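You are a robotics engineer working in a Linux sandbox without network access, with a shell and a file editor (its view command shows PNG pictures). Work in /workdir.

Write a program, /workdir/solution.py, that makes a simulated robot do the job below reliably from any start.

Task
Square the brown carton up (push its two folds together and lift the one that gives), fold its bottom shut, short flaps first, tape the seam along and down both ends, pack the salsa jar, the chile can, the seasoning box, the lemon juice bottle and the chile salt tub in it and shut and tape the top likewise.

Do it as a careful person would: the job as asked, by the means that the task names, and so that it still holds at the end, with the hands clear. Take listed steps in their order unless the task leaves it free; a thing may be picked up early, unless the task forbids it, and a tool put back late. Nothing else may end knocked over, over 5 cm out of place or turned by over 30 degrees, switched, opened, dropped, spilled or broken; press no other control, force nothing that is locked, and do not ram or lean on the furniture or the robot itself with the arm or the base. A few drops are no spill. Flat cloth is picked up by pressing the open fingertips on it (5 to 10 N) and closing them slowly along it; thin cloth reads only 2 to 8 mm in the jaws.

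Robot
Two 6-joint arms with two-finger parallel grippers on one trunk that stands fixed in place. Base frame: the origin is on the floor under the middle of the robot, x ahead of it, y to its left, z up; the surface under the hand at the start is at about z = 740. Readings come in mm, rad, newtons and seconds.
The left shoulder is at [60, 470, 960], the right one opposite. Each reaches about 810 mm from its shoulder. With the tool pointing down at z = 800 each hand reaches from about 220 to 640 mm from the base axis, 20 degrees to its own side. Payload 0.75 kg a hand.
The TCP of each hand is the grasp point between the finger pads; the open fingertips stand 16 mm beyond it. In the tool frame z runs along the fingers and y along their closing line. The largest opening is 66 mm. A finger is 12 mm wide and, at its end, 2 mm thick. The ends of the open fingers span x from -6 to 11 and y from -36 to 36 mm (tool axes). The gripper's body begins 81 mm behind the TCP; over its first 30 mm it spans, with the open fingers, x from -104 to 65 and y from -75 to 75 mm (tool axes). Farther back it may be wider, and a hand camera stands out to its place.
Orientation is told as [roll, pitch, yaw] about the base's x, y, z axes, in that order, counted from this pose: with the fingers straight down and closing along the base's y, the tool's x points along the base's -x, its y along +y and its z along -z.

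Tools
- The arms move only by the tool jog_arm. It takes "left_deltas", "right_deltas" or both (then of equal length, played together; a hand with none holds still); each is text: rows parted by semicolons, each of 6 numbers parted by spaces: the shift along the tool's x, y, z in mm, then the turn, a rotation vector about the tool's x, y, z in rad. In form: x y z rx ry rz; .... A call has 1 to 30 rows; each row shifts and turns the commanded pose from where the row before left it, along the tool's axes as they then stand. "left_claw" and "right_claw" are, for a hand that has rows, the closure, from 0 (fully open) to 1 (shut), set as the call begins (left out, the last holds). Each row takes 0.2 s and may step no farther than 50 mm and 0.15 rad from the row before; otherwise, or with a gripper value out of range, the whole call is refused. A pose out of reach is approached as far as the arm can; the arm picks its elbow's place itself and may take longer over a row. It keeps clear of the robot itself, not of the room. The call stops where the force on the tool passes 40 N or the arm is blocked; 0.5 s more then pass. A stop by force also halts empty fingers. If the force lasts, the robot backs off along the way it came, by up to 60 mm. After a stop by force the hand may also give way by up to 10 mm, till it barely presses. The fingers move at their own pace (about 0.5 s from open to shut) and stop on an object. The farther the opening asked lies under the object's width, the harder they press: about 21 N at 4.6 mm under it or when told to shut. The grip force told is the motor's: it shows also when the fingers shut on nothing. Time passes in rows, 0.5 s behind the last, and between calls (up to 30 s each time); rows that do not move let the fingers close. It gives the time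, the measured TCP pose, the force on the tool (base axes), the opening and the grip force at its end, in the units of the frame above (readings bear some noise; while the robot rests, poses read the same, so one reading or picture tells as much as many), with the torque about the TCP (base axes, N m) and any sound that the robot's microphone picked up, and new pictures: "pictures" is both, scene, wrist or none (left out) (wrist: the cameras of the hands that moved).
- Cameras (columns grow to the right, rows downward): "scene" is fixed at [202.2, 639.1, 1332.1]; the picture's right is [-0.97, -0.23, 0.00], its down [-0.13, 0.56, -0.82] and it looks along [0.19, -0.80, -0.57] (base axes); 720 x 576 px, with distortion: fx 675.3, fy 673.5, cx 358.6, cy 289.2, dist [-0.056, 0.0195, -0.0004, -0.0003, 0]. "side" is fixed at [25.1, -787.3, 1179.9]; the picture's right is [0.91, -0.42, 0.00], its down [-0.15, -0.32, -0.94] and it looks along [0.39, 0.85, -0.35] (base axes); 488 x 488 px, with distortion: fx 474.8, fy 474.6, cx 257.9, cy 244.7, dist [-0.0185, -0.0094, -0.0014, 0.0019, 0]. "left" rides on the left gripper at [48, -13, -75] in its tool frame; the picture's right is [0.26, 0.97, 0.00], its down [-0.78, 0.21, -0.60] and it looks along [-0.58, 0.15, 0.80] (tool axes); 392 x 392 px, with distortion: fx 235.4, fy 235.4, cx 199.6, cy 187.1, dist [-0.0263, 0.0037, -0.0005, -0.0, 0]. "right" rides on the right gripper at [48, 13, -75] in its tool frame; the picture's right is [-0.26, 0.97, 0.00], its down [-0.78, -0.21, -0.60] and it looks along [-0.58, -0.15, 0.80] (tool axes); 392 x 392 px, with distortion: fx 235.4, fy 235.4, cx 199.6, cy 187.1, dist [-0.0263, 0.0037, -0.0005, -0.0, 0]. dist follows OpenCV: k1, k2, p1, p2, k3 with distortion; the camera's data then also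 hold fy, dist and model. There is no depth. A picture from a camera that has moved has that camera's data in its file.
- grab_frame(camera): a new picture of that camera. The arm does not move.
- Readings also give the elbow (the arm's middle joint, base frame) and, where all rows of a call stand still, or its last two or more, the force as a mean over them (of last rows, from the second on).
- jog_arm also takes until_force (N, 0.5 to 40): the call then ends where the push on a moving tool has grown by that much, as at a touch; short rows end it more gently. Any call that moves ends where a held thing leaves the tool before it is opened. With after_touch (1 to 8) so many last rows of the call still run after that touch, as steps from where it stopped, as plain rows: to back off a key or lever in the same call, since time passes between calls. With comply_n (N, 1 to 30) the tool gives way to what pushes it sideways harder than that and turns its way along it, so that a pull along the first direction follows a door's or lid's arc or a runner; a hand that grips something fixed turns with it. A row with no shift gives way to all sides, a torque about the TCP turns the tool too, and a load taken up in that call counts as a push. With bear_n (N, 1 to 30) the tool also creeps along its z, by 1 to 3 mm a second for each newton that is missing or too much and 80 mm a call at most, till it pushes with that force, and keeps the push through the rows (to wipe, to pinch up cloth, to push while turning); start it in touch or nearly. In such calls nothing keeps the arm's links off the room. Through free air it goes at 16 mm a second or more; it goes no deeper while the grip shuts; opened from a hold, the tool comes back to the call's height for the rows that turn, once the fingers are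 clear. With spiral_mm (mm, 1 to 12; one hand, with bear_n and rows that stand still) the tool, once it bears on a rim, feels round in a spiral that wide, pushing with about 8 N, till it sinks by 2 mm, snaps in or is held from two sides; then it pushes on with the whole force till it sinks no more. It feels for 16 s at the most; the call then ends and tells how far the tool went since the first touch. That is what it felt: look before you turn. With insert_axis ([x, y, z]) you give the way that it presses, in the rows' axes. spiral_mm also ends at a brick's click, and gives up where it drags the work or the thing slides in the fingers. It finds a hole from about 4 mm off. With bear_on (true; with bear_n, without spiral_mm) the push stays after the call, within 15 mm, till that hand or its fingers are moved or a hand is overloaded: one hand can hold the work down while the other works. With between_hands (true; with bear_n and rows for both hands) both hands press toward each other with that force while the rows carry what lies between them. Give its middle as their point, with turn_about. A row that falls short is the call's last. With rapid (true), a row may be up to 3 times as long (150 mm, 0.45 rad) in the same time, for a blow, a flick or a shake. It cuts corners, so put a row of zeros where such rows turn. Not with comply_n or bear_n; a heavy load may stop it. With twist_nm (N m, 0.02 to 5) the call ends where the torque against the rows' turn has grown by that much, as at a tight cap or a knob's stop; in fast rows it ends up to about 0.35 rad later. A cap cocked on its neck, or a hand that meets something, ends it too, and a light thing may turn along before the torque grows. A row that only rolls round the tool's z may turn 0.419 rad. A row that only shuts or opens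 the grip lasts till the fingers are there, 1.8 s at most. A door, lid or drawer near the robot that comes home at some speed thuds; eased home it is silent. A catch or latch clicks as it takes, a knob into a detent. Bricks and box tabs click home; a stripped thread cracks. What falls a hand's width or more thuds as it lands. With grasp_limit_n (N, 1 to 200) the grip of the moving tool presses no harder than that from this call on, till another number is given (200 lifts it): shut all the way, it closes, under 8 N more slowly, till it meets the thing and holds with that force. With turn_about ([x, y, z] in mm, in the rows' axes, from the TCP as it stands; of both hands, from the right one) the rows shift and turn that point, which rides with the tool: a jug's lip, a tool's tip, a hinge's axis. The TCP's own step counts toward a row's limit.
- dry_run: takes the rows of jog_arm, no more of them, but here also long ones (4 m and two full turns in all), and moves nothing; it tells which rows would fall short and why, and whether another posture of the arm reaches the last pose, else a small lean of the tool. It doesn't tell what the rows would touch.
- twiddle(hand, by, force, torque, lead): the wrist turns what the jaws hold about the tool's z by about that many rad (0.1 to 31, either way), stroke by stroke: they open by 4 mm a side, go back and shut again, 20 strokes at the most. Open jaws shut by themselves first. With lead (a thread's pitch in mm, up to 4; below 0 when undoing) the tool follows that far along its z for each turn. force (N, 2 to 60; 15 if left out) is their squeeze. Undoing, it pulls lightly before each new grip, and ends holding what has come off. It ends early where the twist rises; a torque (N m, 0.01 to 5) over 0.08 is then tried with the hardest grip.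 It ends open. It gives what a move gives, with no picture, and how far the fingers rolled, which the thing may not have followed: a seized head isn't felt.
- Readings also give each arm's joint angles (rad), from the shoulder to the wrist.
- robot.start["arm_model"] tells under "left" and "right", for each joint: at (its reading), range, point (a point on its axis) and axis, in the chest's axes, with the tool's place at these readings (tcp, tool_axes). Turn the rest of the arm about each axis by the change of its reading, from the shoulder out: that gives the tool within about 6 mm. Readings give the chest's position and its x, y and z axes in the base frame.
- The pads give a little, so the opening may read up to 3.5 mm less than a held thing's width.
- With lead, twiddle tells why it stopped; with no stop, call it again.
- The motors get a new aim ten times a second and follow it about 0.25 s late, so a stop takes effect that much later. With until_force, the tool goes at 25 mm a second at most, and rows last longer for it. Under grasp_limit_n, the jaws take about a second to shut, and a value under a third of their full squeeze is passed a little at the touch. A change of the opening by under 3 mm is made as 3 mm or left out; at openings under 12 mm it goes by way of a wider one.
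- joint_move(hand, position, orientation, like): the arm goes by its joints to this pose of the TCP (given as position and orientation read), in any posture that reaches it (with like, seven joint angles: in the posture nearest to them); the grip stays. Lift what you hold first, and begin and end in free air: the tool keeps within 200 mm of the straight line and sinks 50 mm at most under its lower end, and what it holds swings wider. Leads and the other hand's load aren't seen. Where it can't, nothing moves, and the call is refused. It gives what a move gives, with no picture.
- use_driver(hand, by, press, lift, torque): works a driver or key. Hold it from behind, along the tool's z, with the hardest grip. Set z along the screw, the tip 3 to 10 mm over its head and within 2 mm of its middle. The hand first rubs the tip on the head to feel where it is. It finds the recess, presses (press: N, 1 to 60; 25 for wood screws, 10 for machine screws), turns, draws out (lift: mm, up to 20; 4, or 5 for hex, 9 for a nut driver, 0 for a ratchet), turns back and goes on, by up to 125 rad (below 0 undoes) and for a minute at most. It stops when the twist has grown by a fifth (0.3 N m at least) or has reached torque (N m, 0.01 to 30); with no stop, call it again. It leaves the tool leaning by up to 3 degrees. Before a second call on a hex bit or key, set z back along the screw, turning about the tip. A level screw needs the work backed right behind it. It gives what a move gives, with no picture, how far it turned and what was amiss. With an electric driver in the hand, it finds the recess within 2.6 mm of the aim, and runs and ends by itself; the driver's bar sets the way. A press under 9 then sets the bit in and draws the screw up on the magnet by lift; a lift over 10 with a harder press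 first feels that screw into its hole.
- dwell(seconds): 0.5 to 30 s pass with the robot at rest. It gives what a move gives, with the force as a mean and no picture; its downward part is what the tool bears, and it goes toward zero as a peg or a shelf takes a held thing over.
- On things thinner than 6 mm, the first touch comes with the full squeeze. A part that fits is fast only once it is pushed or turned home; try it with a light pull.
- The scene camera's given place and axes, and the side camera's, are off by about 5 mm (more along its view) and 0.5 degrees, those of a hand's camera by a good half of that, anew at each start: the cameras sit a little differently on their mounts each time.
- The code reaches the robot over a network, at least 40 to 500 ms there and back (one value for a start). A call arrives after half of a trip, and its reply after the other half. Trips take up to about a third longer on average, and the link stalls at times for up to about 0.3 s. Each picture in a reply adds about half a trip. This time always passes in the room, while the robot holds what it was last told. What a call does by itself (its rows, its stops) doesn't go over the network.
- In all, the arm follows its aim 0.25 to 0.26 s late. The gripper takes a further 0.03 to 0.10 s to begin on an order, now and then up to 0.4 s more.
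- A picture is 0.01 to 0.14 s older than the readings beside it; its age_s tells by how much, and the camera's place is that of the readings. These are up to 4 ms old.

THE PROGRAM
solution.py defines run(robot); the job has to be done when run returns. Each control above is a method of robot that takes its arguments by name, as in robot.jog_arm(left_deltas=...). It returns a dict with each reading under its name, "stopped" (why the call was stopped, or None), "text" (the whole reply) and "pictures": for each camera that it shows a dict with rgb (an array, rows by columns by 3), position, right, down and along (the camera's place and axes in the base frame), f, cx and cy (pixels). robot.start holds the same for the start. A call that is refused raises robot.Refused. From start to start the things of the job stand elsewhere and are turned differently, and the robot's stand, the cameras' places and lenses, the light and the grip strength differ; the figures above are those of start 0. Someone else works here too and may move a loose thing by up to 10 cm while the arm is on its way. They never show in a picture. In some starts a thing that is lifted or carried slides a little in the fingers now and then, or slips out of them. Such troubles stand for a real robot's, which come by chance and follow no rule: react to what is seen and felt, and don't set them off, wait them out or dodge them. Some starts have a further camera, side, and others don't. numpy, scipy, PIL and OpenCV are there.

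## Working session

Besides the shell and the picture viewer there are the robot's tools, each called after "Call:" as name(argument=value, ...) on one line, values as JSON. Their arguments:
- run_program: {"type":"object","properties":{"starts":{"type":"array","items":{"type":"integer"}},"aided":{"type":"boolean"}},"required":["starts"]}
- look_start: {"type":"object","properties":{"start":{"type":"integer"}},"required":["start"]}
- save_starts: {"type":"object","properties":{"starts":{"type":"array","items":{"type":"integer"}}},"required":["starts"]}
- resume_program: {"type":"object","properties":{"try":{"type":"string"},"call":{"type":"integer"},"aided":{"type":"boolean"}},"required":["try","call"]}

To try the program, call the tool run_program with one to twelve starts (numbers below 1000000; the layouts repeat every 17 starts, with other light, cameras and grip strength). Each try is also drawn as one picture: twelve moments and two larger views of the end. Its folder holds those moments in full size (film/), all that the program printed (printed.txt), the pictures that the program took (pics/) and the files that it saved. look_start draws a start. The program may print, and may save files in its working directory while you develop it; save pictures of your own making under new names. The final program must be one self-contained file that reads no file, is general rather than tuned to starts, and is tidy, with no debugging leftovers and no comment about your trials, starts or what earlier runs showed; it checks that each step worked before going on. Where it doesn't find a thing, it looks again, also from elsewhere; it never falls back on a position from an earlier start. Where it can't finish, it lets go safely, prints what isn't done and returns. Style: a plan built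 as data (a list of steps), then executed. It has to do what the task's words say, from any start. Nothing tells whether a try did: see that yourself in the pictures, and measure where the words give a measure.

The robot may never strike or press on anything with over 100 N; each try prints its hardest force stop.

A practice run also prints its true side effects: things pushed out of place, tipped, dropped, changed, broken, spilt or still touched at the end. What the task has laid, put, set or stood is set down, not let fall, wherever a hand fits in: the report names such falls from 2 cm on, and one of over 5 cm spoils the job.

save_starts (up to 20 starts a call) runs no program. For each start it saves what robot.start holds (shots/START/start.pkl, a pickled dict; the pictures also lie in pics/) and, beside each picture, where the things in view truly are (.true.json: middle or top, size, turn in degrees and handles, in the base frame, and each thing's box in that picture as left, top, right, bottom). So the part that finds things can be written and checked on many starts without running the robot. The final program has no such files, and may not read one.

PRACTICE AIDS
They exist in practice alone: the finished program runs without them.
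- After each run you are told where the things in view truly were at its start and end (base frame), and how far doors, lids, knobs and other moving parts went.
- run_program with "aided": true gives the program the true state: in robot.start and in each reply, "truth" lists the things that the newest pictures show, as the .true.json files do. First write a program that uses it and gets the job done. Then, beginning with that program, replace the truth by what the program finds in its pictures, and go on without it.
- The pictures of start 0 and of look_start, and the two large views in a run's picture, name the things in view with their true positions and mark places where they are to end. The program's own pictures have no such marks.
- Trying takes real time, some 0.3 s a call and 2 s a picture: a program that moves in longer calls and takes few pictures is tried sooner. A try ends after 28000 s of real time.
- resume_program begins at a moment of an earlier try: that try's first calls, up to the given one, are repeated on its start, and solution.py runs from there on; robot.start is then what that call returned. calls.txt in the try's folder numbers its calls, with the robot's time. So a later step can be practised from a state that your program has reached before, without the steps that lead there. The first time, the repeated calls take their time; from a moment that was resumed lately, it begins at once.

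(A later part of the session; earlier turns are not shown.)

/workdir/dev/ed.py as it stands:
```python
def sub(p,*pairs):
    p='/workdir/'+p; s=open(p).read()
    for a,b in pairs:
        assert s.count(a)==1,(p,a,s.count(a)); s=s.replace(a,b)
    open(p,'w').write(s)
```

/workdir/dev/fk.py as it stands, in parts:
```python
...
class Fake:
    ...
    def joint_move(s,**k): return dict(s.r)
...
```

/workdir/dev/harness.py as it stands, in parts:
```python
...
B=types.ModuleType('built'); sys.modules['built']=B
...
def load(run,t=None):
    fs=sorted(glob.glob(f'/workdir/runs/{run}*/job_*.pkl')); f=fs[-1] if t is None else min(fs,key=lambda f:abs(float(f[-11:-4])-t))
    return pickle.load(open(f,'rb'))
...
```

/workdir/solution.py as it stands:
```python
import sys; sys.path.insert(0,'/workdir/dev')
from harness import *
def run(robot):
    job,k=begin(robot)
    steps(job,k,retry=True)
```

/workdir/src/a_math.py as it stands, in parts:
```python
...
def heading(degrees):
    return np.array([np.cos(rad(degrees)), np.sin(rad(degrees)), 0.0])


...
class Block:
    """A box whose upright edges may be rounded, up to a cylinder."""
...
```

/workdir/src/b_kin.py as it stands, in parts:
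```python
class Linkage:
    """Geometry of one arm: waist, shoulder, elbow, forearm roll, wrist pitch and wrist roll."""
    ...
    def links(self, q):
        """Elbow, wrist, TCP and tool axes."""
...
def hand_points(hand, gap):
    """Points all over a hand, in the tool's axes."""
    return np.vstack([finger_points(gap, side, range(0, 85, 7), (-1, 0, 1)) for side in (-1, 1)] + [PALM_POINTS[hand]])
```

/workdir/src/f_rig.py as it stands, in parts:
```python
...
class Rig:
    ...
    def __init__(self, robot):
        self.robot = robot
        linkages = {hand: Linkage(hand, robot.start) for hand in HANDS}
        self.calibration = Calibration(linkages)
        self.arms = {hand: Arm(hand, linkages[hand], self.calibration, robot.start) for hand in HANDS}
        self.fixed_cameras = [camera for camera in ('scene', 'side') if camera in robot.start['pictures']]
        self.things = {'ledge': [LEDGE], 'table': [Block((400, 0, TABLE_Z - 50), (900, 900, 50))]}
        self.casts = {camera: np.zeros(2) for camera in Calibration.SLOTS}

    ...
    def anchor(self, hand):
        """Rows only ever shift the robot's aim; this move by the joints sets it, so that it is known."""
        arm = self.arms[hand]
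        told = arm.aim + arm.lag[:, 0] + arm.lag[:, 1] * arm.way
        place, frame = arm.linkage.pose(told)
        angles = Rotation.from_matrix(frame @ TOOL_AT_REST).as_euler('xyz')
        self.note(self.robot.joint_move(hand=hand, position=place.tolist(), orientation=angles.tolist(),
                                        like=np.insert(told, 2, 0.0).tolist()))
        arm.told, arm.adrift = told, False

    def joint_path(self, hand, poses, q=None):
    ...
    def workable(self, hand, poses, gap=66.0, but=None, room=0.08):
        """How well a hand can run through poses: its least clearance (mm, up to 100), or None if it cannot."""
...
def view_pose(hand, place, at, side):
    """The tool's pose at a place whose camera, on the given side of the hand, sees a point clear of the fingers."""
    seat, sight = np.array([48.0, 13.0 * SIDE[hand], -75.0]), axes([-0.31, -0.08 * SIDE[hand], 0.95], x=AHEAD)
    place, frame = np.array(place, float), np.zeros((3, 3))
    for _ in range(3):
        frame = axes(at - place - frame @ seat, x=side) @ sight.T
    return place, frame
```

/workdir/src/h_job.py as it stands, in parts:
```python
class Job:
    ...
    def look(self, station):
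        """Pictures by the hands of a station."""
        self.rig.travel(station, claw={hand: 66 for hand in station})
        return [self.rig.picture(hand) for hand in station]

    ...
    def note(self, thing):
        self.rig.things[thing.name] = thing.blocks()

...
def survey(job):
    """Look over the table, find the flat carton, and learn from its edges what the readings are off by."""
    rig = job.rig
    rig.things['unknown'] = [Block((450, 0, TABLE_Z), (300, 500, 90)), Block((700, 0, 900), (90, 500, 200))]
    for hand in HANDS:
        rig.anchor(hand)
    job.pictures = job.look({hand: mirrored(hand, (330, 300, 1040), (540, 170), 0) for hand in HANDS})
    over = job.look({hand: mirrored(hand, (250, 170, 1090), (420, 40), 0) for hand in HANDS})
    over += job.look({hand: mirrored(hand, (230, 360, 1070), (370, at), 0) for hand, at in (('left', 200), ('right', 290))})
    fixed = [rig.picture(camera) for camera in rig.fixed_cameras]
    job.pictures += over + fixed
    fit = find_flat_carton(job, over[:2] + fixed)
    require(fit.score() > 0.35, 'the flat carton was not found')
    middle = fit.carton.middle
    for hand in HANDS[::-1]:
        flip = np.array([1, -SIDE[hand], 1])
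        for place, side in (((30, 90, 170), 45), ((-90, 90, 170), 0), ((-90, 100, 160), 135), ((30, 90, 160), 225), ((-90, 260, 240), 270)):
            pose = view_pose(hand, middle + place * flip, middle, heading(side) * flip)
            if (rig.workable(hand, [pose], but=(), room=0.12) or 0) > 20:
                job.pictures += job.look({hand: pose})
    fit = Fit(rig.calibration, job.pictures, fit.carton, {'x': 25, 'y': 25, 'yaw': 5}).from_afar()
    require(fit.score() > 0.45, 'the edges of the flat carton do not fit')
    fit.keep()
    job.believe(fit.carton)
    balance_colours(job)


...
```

View /workdir/runs/118_start10/film.png

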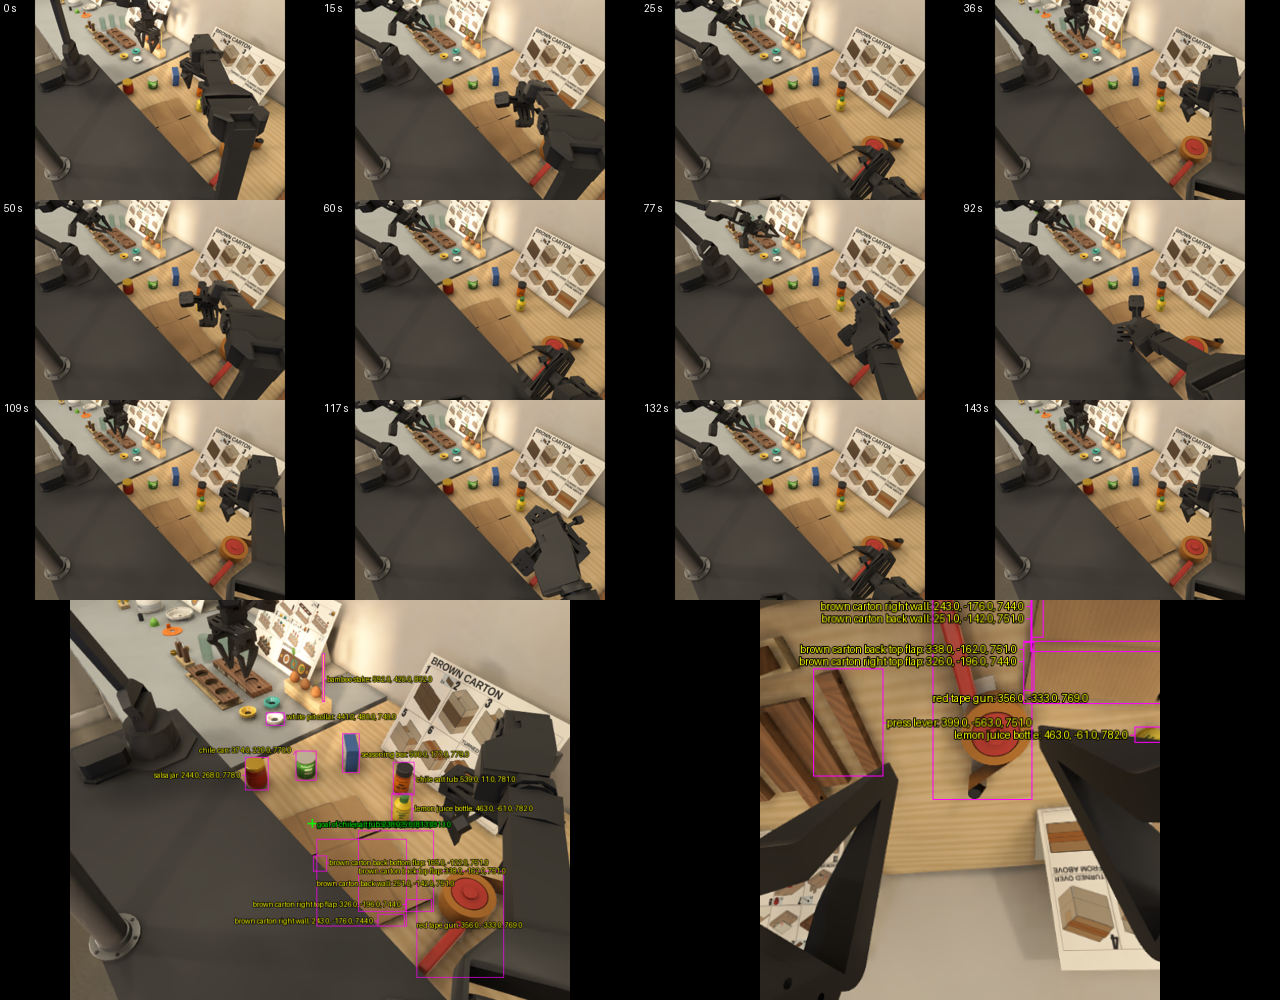

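```bash
cd /workdir && cat > /tmp/a.py <<'E'
import sys; sys.path.insert(0,'/workdir/dev')
from harness import *
job,k,T=load('118_start10')
print(job.arms['right'].linkage.limits.round(2).tolist())
for run in ('118_start9','116_start6','116_start8','110_start5'):
  L=pickle.load(open(f'runs/{run}/log.pkl','rb'))
  for h in B.HANDS:
    arm=job.arms[h]; out=[]
    for n,k,r in L:
        if f'{h}_joint angles' in r:
            q=np.array(r[f'{h}_joint angles'])[B.Linkage.JOINTS]
            e,w,p,F=arm.linkage.links(q)
            P=p+B.hand_points(h,66)@F.T
            d=np.hypot(*(P-arm.linkage.shoulder)[:,:2].T)
            out.append((r['time_s'],q[2],d.min()))
    out=np.array(out); i=out[:,1].argmax(); j=out[:,2].argmin()
    print(run,h,'q2 %.2f at %.0f'%(out[i,1],out[i,0]),'d %.0f at %.0f'%(out[j,2],out[j,0]))
E
timeout 200 python3 /tmp/a.py; cat src/i_carry.py src/j_square.py
```

```text
[[-3.05, 3.05], [-1.82, 1.22], [0.03, 3.11], [-3.05, 3.05], [-1.83, 2.2], [-3.05, 3.05]]
118_start9 left q2 2.72 at 616 d 24 at 10
118_start9 right q2 2.64 at 56 d 55 at 10
116_start6 left q2 2.80 at 625 d 24 at 11
116_start6 right q2 2.81 at 61 d 57 at 11
116_start8 left q2 2.56 at 131 d 22 at 20
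116_start8 right q2 2.73 at 23 d 61 at 12
110_start5 left q2 2.63 at 596 d 23 at 21
110_start5 right q2 2.72 at 40 d 47 at 60
def grasps(thing, foot, yaw, leans, tilt=0):
    """Poses that hold an upright thing from above. A lean above 0 has the camera low; a tilt has one finger low."""
    closings = (yaw + 90, yaw - 90) if thing.period else range(0, 360, 20)
    return [(foot + (thing.height - thing.depth) * UP - 16 * bool(thing.period) * heading(closing + 90),
             axes(mix(-UP, -heading(closing + 90), lean), y=heading(closing)) @ about(0, rad(tilt)))
            for closing in closings for lean in leans]


def sighting(pose):
    """The pose short of a grasp from which the hand's camera sees the whole thing."""
    return shifted(raised(pose, 25.0), np.array([25.0, 0, -70, 0, 0.22, 0]))


def beside(job, thing):
    """What a hand that takes a thing need not keep clear of."""
    return thing.name, 'table', 'carton' if job.carton.angles['walls'] < 20 else 'table'


def best_grasp(job, thing, hands=HANDS, leans=(-48, -40, -32, -22, -11, 0, 11, 22, 35, 48), tilts=((0,), (-9, 9), (-15, 15))):
    """The hand and pose that take a thing with the most room around, and that room; None if it is out of reach."""
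    rig, found = job.rig, []
    hands = [hand for hand in hands if thing.foot[2] != LEDGE_Z or SIDE[hand] * thing.foot[1] < 60]
    for some in tilts:
        poses = [pose for tilt in some for pose in grasps(thing, thing.foot, thing.yaw, leans, tilt)]
        for hand, pose in itertools.product(hands, poses):
            if rig.posture(hand, pose, 0.15) is not None:
                room = rig.workable(hand, [sighting(pose), backed(pose, 48), pose, raised(pose, 60)], but=beside(job, thing), room=0.12)
                cost = 1.5 * rig.effort(hand, pose) + 20 * (1 + pose[1][2, 2]) + 4 * (SIDE[hand] * thing.foot[1] > 0)
                found += [] if room is None else [(min(room, 16) - cost, hand, pose, room)]
        if found:
            return max(found, key=lambda one: one[0])[1:]
    return None


def sighted(job, thing, hand, pose):
    """Look at a thing last thing before a grasp. Gives the grasp corrected, or None if the thing is not as it was."""
    before, yaw = thing.foot, thing.yaw
    if norm(job.arms[OTHER[hand]].pose[0] - pose[0]) < 300:
        job.rest(OTHER[hand])
    if not thing.find(job.views(job.look({hand: sighting(pose)})), before[2], near=before):
        return None
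    job.note(thing)
    swing = wrap(thing.yaw - yaw, thing.period or 360)
    if norm(thing.foot - before) > 12 or abs(swing) > 12:
        return None
    return thing.foot + about(2, rad(swing)) @ (pose[0] - before), about(2, rad(swing)) @ pose[1]


def gripped(job, thing, hand, pose):
    """Close a hand on a thing; tells whether it holds it."""
    rig, arm = job.rig, job.arms[hand]
    rig.go({hand: backed(pose, 48)})
    rig.settle(hand, within=1.5)
    rig.go({hand: pose}, step=14)
    rig.claw({hand: 0}, rows=3, grasp_limit_n=thing.squeeze)
    if abs(arm.gap - thing.grip + 2) > 7:
        rig.go({hand: pose}, {hand: pose}, {hand: backed(pose, 90)}, claw={hand: 66})
        return False
    place, frame = arm.pose
    frame = axes(cross(frame[:, 0], cross(UP, frame[:, 0]) * np.sign(frame[:, 1] @ cross(UP, frame[:, 0]))), x=frame[:, 0])
    thing.hold = (thing.foot - place) @ frame, frame.T @ about(2, rad(thing.yaw))
    arm.carry([solid.moved(*thing.hold) for solid in thing.solids])
    del rig.things[thing.name]
    return True


def pick(job, thing, choose):
    """Take a thing in the grasp that `choose` gives. Returns the hand."""
    for attempt in range(5):
        choice = choose()
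        require(choice, f'the {thing.name} is out of reach')
        pose = sighted(job, thing, *choice[:2])
        if pose and gripped(job, thing, choice[0], pose):
            return choice[0]
        if pose or thing.score < 0.55:
            find_again(job, thing)
    raise Trouble(f'the {thing.name} could not be taken')


def carried_to(thing, foot, yaw):
    """The tool's pose that stands a held thing upright at a place."""
    frame = about(2, rad(yaw)) @ thing.hold[1].T
    return foot - frame @ thing.hold[0], frame


def check_hold(job, hand, thing):
    """Make sure that a hand still has a thing; one that has slipped out is taken to be under the hand."""
    arm = job.arms[hand]
    if arm.gap < thing.grip - 14:
        thing.foot = level(arm.pose[0]) + job.floor_under(arm.pose[0]) * UP
        arm.carry([])
        raise Trouble(f'the {thing.name} has slipped out of the hand')


def lift(job, hand, thing):
    job.rig.shift({hand: 30.0}, step=12)
    check_hold(job, hand, thing)


def lowest(hand, pose, way=UP):
    """How low an open hand reaches, or how far against some other way."""
    return ((pose[0] + hand_points(hand, 66.0) @ pose[1].T) @ way).min()


def put(job, hand, thing, foot, yaw, gap=66.0, away=None):
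    """Set a held thing down from just above its place, and leave it."""
    rig, pose = job.rig, carried_to(thing, foot, yaw)
    rig.go({hand: raised(pose, 14.0)}, step=22)
    rig.go({hand: pose}, step=5, push={hand: -2.0 * UP})
    rig.go({hand: pose}, claw={hand: gap})
    thing.foot, thing.yaw = foot, yaw
    job.arms[hand].carry([])
    rig.go({hand: away or backed(pose, 70)}, step=25, grasp_limit_n=200)
    job.note(thing)


def parking_place(job, hand, thing):
    """A free place on the ledge beside the robot and the yaw that a held thing is to have there, or None."""
    rig, found = job.rig, []
    others = [other.foot for other in job.groceries.values() if other.name != thing.name]
    for x, y, swing in itertools.product((105, 15, -75), range(190, 331, 35), range(-180, 180, 30)):
        foot = np.array([x, -SIDE[hand] * y, LEDGE_Z])
        pose = carried_to(thing, foot, thing.yaw + swing)
        if all(norm(level(foot - other)) > 88 for other in others) and rig.posture(hand, pose, 0.2) is not None:
            found.append((rig.effort(hand, pose) + abs(x - 105) / 200, foot, thing.yaw + swing, pose))
    for _, foot, yaw, pose in sorted(found, key=lambda one: one[0]):
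        room = rig.workable(hand, [raised(pose, 30.0), pose, backed(pose, 70)], but=('ledge',), room=0.15)
        if (room or 0) > 12 and lowest(hand, pose) > LEDGE_Z + 1:
            return foot, yaw
    return None


def work_space(job):
    """Blocks that the carton and the hands will pass through."""
    start, end = job.carton, flat_carton(job.site + 70 * heading(-90), -90)
    sweep = [Block(start.middle + (end.middle - start.middle) * k, (190, 140, 50),
                   about(2, rad(-90 + (1 - k) * wrap(bearing(start.frame[:, 0]) + 90)))) for k in np.linspace(0, 1, 5)]
    return sweep + [Block(job.site + [0, -60, 0], (140, 280, 100)), Block(job.site + [160, 0, 0], (85, 95, 100))]


def set_aside(job, hand, *shapes):
    """Carry a thing that a hand has taken to the ledge, and leave it in the first of some shapes for which there is room."""
    lift(job, hand, shapes[0])
    for shape in shapes:
        place = parking_place(job, hand, shape)
        if place:
            job.rig.travel({hand: raised(carried_to(shape, *place), 30.0)}, pace=0.85)
            check_hold(job, hand, shapes[0])
            put(job, hand, shape, *place)
            shapes[0].foot = shape.foot
            return
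    raise Trouble(f'there is no room to put the {shapes[0].name} aside')


def park(job, thing):
    set_aside(job, pick(job, thing, lambda: best_grasp(job, thing)), thing)


def clear_table(job):
    """Put the groceries that stand in the way on the ledge."""
    space = work_space(job)
    for attempt in range(9):
        options = {thing: best_grasp(job, thing) for thing in job.groceries.values() if thing.foot[2] < LEDGE_Z
                   and min(block.distance(part.skin(12)).min() for block in space for part in thing.blocks()) < 0}
        if not options:
            return
        park(job, max(options, key=lambda one: min(options[one][2], 14) - one.foot[0] / 200 if options[one] else -99))
    raise Trouble('the table could not be cleared')
def front_wall(carton):
    """The middle of the lying carton's lowest wall, on the table, and the ways to its right fold and its far flaps."""
    along = unit(level(carton.frame[:, 0]))
    return level(carton.plates()[0][0]) + TABLE_Z * UP, along, cross(UP, along)


def leaning(toward, lean, x):
    """Tool axes whose fingers point down and so many degrees toward a side."""
    return axes(mix(-UP, toward, lean), x=x)


def pressing(middle, along, height):
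    """Both hands' shut fingertips on the flat carton, where it lies on the table."""
    return {hand: tip_at(middle + at * along + height * UP, leaning(-SIDE[hand] * along, 16, -cross(UP, along)))
            for hand, at in (('left', -70), ('right', 90))}


def straighten(job):
    """Slide the flat carton, under two fingertips, to where both hands can work on it."""
    rig = job.rig
    for attempt in range(6):
        job.observe(reach=12)
        middle, along, _ = front_wall(job.carton)
        swing = wrap(-90 - bearing(along))
        if abs(middle[0] - job.site[0] - 3) < 9 + attempt and abs(middle[1] - job.site[1]) < 18 and abs(swing) < 4 + attempt:
            return
        rig.travel(pressing(middle, along, 40), claw=dict.fromkeys(HANDS, 0))
        down = dict.fromkeys(HANDS, -7.0 * UP)
        rig.go(pressing(middle, along, 12), step=10, push=down)
        grip = {hand: job.arms[hand].tip() for hand in HANDS}
        way = [pressing(middle + (job.site - middle) * k, heading(bearing(along) + swing * k), 10) for k in (0.33, 0.67, 1)]
        rig.go(*[{hand: raised(pose, grip[hand][2] - TABLE_Z - 11.5) for hand, pose in station.items()} for station in way],
               step=14, swing=0.07, push=down)
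        rig.shift({hand: 0.8 * level(arm.target[0] - arm.pose[0]) for hand, arm in job.arms.items()}, step=8, push=down)
        tips = {hand: job.arms[hand].tip() for hand in HANDS}
        rig.go({hand: raised(job.arms[hand].pose, 2.0) for hand in HANDS})
        rig.shift(dict.fromkeys(HANDS, 50.0))
        turned = wrap(bearing(tips['right'] - tips['left']) - bearing(grip['right'] - grip['left']))
        centre = sum(tips.values()) / 2 + about(2, rad(turned)) @ (job.carton.middle - sum(grip.values()) / 2)
        job.believe(flat_carton(centre, bearing(along) + turned))
    raise Trouble('the flat carton could not be slid into place')


def hold_lower_flap(job):
    """Press the left fingertips on the narrow strip by which the lower far flap sticks out under the upper one."""
    rig, arm = job.rig, job.arms['left']
    middle, along, far = front_wall(job.carton)
    frame = turn(rad(-25) * far) @ leaning(-far, 29, -along)
    edge = -2.0 * np.sign(frame[:, 1] @ far)

    def probe(out):
        """Where the fingertips come down, as a distance from the wall's middle and a height."""
        point = middle + 12 * along + out * far
        rig.go({'left': tip_at(point + 22 * UP, frame, edge)}, step=10)
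        rig.go({'left': tip_at(point + 5 * UP, frame, edge)}, step=5, push={'left': -5.0 * UP})
        return (arm.tip(edge) - middle) @ far, arm.tip(edge)[2]

    rig.travel({'left': tip_at(middle + 12 * along + 106 * far + 45 * UP, frame, edge)}, claw={'left': 0})
    (inside, top), outside, aim = probe(110), 135.0, 121.5
    astray = np.clip(inside - 110, -3, 3)
    for attempt in range(9):
        out, height = probe(aim - astray)
        astray += 0.7 * (out - aim)
        if 4 < top - height < 10:
            rig.go({'left': arm.pose}, step=2, push={'left': -15.0 * UP})
            return
        inside, outside = (max(inside, out), outside) if top - height <= 4 else (inside, min(outside, out))
        aim = np.clip((inside + outside) / 2, min(outside - 3, 121.5), max(inside + 3, 121.5))
    raise Trouble('the lower flap could not be held')


def lifting(crease, along, angle, radius, height=4.0):
    """The right hand's lower finger at the right wall's outer fold, as the wall stands at an angle."""
    point = crease + height * UP + radius * mix(along, UP, angle)
    return {'right': tip_at(point, leaning(-along, 25 + max(angle - 100, 0) / 2, -cross(UP, along)), -34)}


def start_fold(job):
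    """Hold the flat carton down and lift its right fold until it keeps a gap."""
    rig = job.rig
    for attempt in range(4):
        middle, along, far = front_wall(job.carton)
        crease = middle + 105 * along + 35 * far
        rig.travel(lifting(crease, along, 0, 154, 40), claw={'right': 66})
        hold_lower_flap(job)
        rig.go(lifting(crease, along, 0, 154, 6), step=15)
        rig.settle('right')
        rig.go(lifting(crease, along, 0, 148, 2), lifting(crease, along, 0, 133, 2), step=5)
        fold = (job.arms['right'].tip(-34) - crease) @ along
        rig.go(*[lifting(crease, along, angle, fold - 9 - angle / 4) for angle in (2, 8, 16, 26, 36, 44)], step=6)
        rig.go(lifting(crease, along, 30, 136), lifting(crease, along, 12, 140), lifting(crease, along, 12, 170), step=10)
        rig.shift({'left': 30 * far + 50 * UP, 'right': 60 * UP})
        job.believe(job.carton.set({'walls': 12.0}))
        job.observe({'walls': (2, 32)})
        if job.carton.angles['walls'] > 7.5:
            return
    raise Trouble('the carton could not be started')


def pushing(crease, along, angle):
    """The right hand's shut fingers against the right wall, just under its outer fold, as it stands at an angle."""
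    point = crease + SHORT * mix(along, UP, angle) - 6 * along - (9 + angle / 10) * UP
    return {'right': tip_at(point, leaning(-along, 22, -cross(UP, along)))}


def between_folds(job, contact, gap):
    """Set the left fingertips down as a stop for the left fold, and bring the right hand to the right fold.

    Returns where the right wall's lower crease lies once the carton has slid to the stop.
    """
    rig, (middle, along, _) = job.rig, front_wall(job.carton)
    stop = tip_at(middle - 120 * along + 6 * UP, leaning(along, 42, -along))
    ready = raised(contact(middle + 105 * along)['right'], 34 * along)
    rig.travel({'left': raised(stop, 45.0), 'right': raised(ready, 8 * along + 30 * UP)}, claw={'left': 66, 'right': gap})
    rig.go({'left': raised(stop, 9.0), 'right': ready}, step=12)
    rig.settle('left', within=2.5)
    rig.go({'left': stop}, step=3, push={'left': -5.0 * UP})
    crease = middle + ((job.arms['left'].tip() - middle) @ along + 215) * along
    rig.go(contact(crease), step=6)
    return crease


def opened(carton, crease, angle):
    """The lying carton with its right wall's lower crease at a place and its walls at an angle."""
    middle, along, _ = front_wall(carton)
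    return carton.set({'walls': angle}).changed(dict(zip('xy', crease - middle - 105 * along)))


def push_folds(job):
    """Push the two folds together, the right one rising, until the walls are square; they spring half way back."""
    rig = job.rig
    for attempt in range(3):
        along, begin = front_wall(job.carton)[1], max(job.carton.angles['walls'], 10.0)
        crease = between_folds(job, lambda crease: pushing(crease, along, begin), 0)
        rig.go(*[pushing(crease, along, angle) for angle in [*np.arange(begin + 8, 88, 10), 93]], step=10)
        rig.go(*[pushing(crease + 6 * along, along, angle) for angle in (80, 65, 50)], pushing(crease + 50 * along, along, 50), step=14)
        rig.shift({'left': 50 * UP - 20 * along})
        job.believe(opened(job.carton, crease, 46.0))
        job.observe({'walls': (4, 70)})
        if job.carton.angles['walls'] > 36:
            return
    raise Trouble('the carton does not open')


def square_up(job):
    """Bend the walls well past square, so that they stay square."""
    rig = job.rig
    for attempt in range(3):
        along, begin = front_wall(job.carton)[1], job.carton.angles['walls']
        crease = between_folds(job, lambda crease: lifting(crease, along, begin, 125), 66)
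        rig.go(*[lifting(crease, along, angle, 123) for angle in np.arange(begin + 8, 95, 10)], lifting(crease, along, 100, 122), step=10)
        down = {'right': -10.0 * UP}
        rig.go(lifting(crease, along, 108, 119), step=5, push={'left': -6.0 * UP, **down})
        stop = job.arms['left'].target
        rig.go({'left': raised(stop, 30 * UP - 60 * along)}, {'left': raised(stop, 170 * UP - 130 * along)})
        rig.go(lifting(crease, along, 120, 112), lifting(crease, along, 136, 107), step=10, push=down)
        rig.go(lifting(crease, along, 120, 114), lifting(crease, along, 90, 122), step=12)
        rig.shift({'right': 70 * along + 20 * UP}, step=20)
        job.believe(opened(job.carton, crease, 79.0))
        job.observe({'walls': (40, 100)})
        if job.carton.angles['walls'] > 70:
            return
    raise Trouble('the carton does not stay square')
```

```bash
cd /workdir && cat > /tmp/e.py <<'E'
exec(open('/workdir/dev/ed.py').read())
sub('src/f_rig.py',
("""'table': [Block((400, 0, TABLE_Z - 50), (900, 900, 50))]}
""","""'table': [Block((400, 0, TABLE_Z - 50), (900, 900, 50))],
                       'shoulders': [Block(one.shoulder - 60 * UP, (48, 48, 115), rounding=48) for one in linkages.values()]}
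"""),
("""        self.note(self.robot.joint_move(hand=hand, position=place.tolist(), orientation=angles.tolist(),
                                        like=np.insert(told, 2, 0.0).tolist()))
        arm.told, arm.adrift = told, False
""","""        with contextlib.suppress(self.robot.Refused):
            self.note(self.robot.joint_move(hand=hand, position=place.tolist(), orientation=angles.tolist(),
                                            like=np.insert(told, 2, 0.0).tolist()))
            arm.told, arm.adrift = told, False
"""))
sub('src/h_job.py',
("""            pose = view_pose(hand, middle + place * flip, middle, heading(side) * flip)
            if (rig.workable(hand, [pose], but=(), room=0.12) or 0) > 20:
                job.pictures += job.look({hand: pose})
""","""            pose = view_pose(hand, np.maximum(middle, (310, -np.inf, 0)) + place * flip, middle, heading(side) * flip)
            if (rig.workable(hand, [pose], but=(), room=0.12) or 0) > 20:
                with contextlib.suppress(Trouble):
                    job.pictures += job.look({hand: pose})
"""))
E
python3 /tmp/e.py; cat dev/try.py; python3 - <<'E'
import json,glob
for s in range(17):
    T={}
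    for f in glob.glob(f'/workdir/shots/{s}/pics/*.true.json'):
        d=json.load(open(f)); d=d if isinstance(d,list) else d.get('things',d)
        for t in d: T[t['name']]=t
    print(s,' '.join(f"{n.split()[-1]} {T[n]['centre'][0]:.0f},{T[n]['centre'][1]:.0f}"+(f" y{T[n]['yaw']:.0f}" if n in('brown carton','seasoning box') else '') for n in ('brown carton','red tape gun','salsa jar','chile can','seasoning box','lemon juice bottle','chile salt tub') if n in T))
E
```

```text
"""kinematic dry run of solution.py from a saved job: python3 dev/try.py RUN [TIME]"""
exec(open('/workdir/dev/fk.py').read())
sys.path.insert(0,'/workdir'); os.chdir('/tmp')
run=sys.argv[1]; J=load(run,float(sys.argv[2]) if len(sys.argv)>2 else None); n=int(glob.glob(f'/workdir/runs/{run}*')[0].split('start')[1])
import solution
B.Job.observe=lambda s,*a,**k:types.SimpleNamespace(pictures=[]); B.taped=lambda *a:True; B.Thing.find=lambda *a,**k:True; B.measure_gun=lambda *a:1999; solution.gun_st=lambda *a:0
B.Job.locate=lambda s,*a,**k:types.SimpleNamespace(score=lambda:1,counts=np.ones(1)*999,carton=s.carton)
_j=Fake.jog_arm
def jog(s,**k):
    g={h:s.r[h+'_finger_gap'] for h in HANDS}; _j(s,**k); job=J[0]
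    for h in HANDS:
        if k.get(h+'_claw')==1:
            a=job.arms[h]
            if a.cargo or k.get('grasp_limit_n') in(13,15,200): s.r[h+'_finger_gap']=g[h]
            for t in [job.gun,*job.groceries.values()]:
                if t.name in job.rig.things and min(b.distance(a.target[0]) for b in t.blocks())<3: s.r[h+'_finger_gap']=t.grip
    return dict(s.r)
Fake.jog_arm=jog
solution.run(Fake(n,J))
0 carton 344,-85 y-122 gun 356,-383 jar 342,190 can 251,164 box 386,105 y142 bottle 493,44 tub 582,-267
1 carton 409,-49 y-110 jar 309,146 can 450,123 box 581,-74 y74 bottle 585,187 tub 597,-172
2 carton 353,27 y-124 jar 289,231 can 496,304 box 411,231 y68 bottle 545,-6 tub 498,-131
3 carton 404,55 y-89 gun 406,-283 jar 427,267 can 629,299 box 587,184 y-15 bottle 598,68 tub 601,-116
4 carton 324,-75 y-84 jar 461,183 can 288,139 box 501,21 y-35 bottle 496,-118 tub 516,-221
5 carton 305,-73 y-90 gun 356,-383 jar 340,204 can 457,158 box 502,-45 y95 bottle 493,-131 tub 487,-211
6 carton 315,25 y-90 jar 312,266 can 320,184 box 506,81 y-143 bottle 441,161 tub 530,-193
7 carton 315,75 y-90 gun 356,-283 jar 417,287 can 499,32 box 526,219 y67 bottle 474,-83 tub 490,-160
8 carton 331,-124 y-75 jar 337,125 can 503,139 box 467,63 y13 bottle 550,-254 tub 576,-130
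9 carton 385,50 y-95 jar 518,269 can 366,253 box 575,174 y48 bottle 564,2 tub 543,-97
10 carton 283,-6 y-103 gun 356,-333 jar 244,268 can 374,220 box 500,177 y56 bottle 463,-61 tub 539,11
11 carton 299,23 y-104 jar 526,-11 can 291,221 box 494,166 y58 bottle 457,-91 tub 512,-211
12 carton 277,48 y-80 jar 212,237 can 450,189 box 498,93 y-68 bottle 499,-65 tub 524,-219
13 carton 293,91 y-96 jar 285,310 can 414,347 box 489,265 y150 bottle 494,31 tub 511,-116
14 carton 353,-3 y-94 jar 268,252 can 548,206 box 560,72 y2 bottle 546,-39 tub 576,-147
15 carton 323,37 y-81 jar 410,206 can 498,251 box 531,76 y-138 bottle 528,-172 tub 565,-30
16 carton 348,-35 y-109 jar 342,240 can 301,152 box 465,170 y12 bottle 534,-74 tub 495,-201
```

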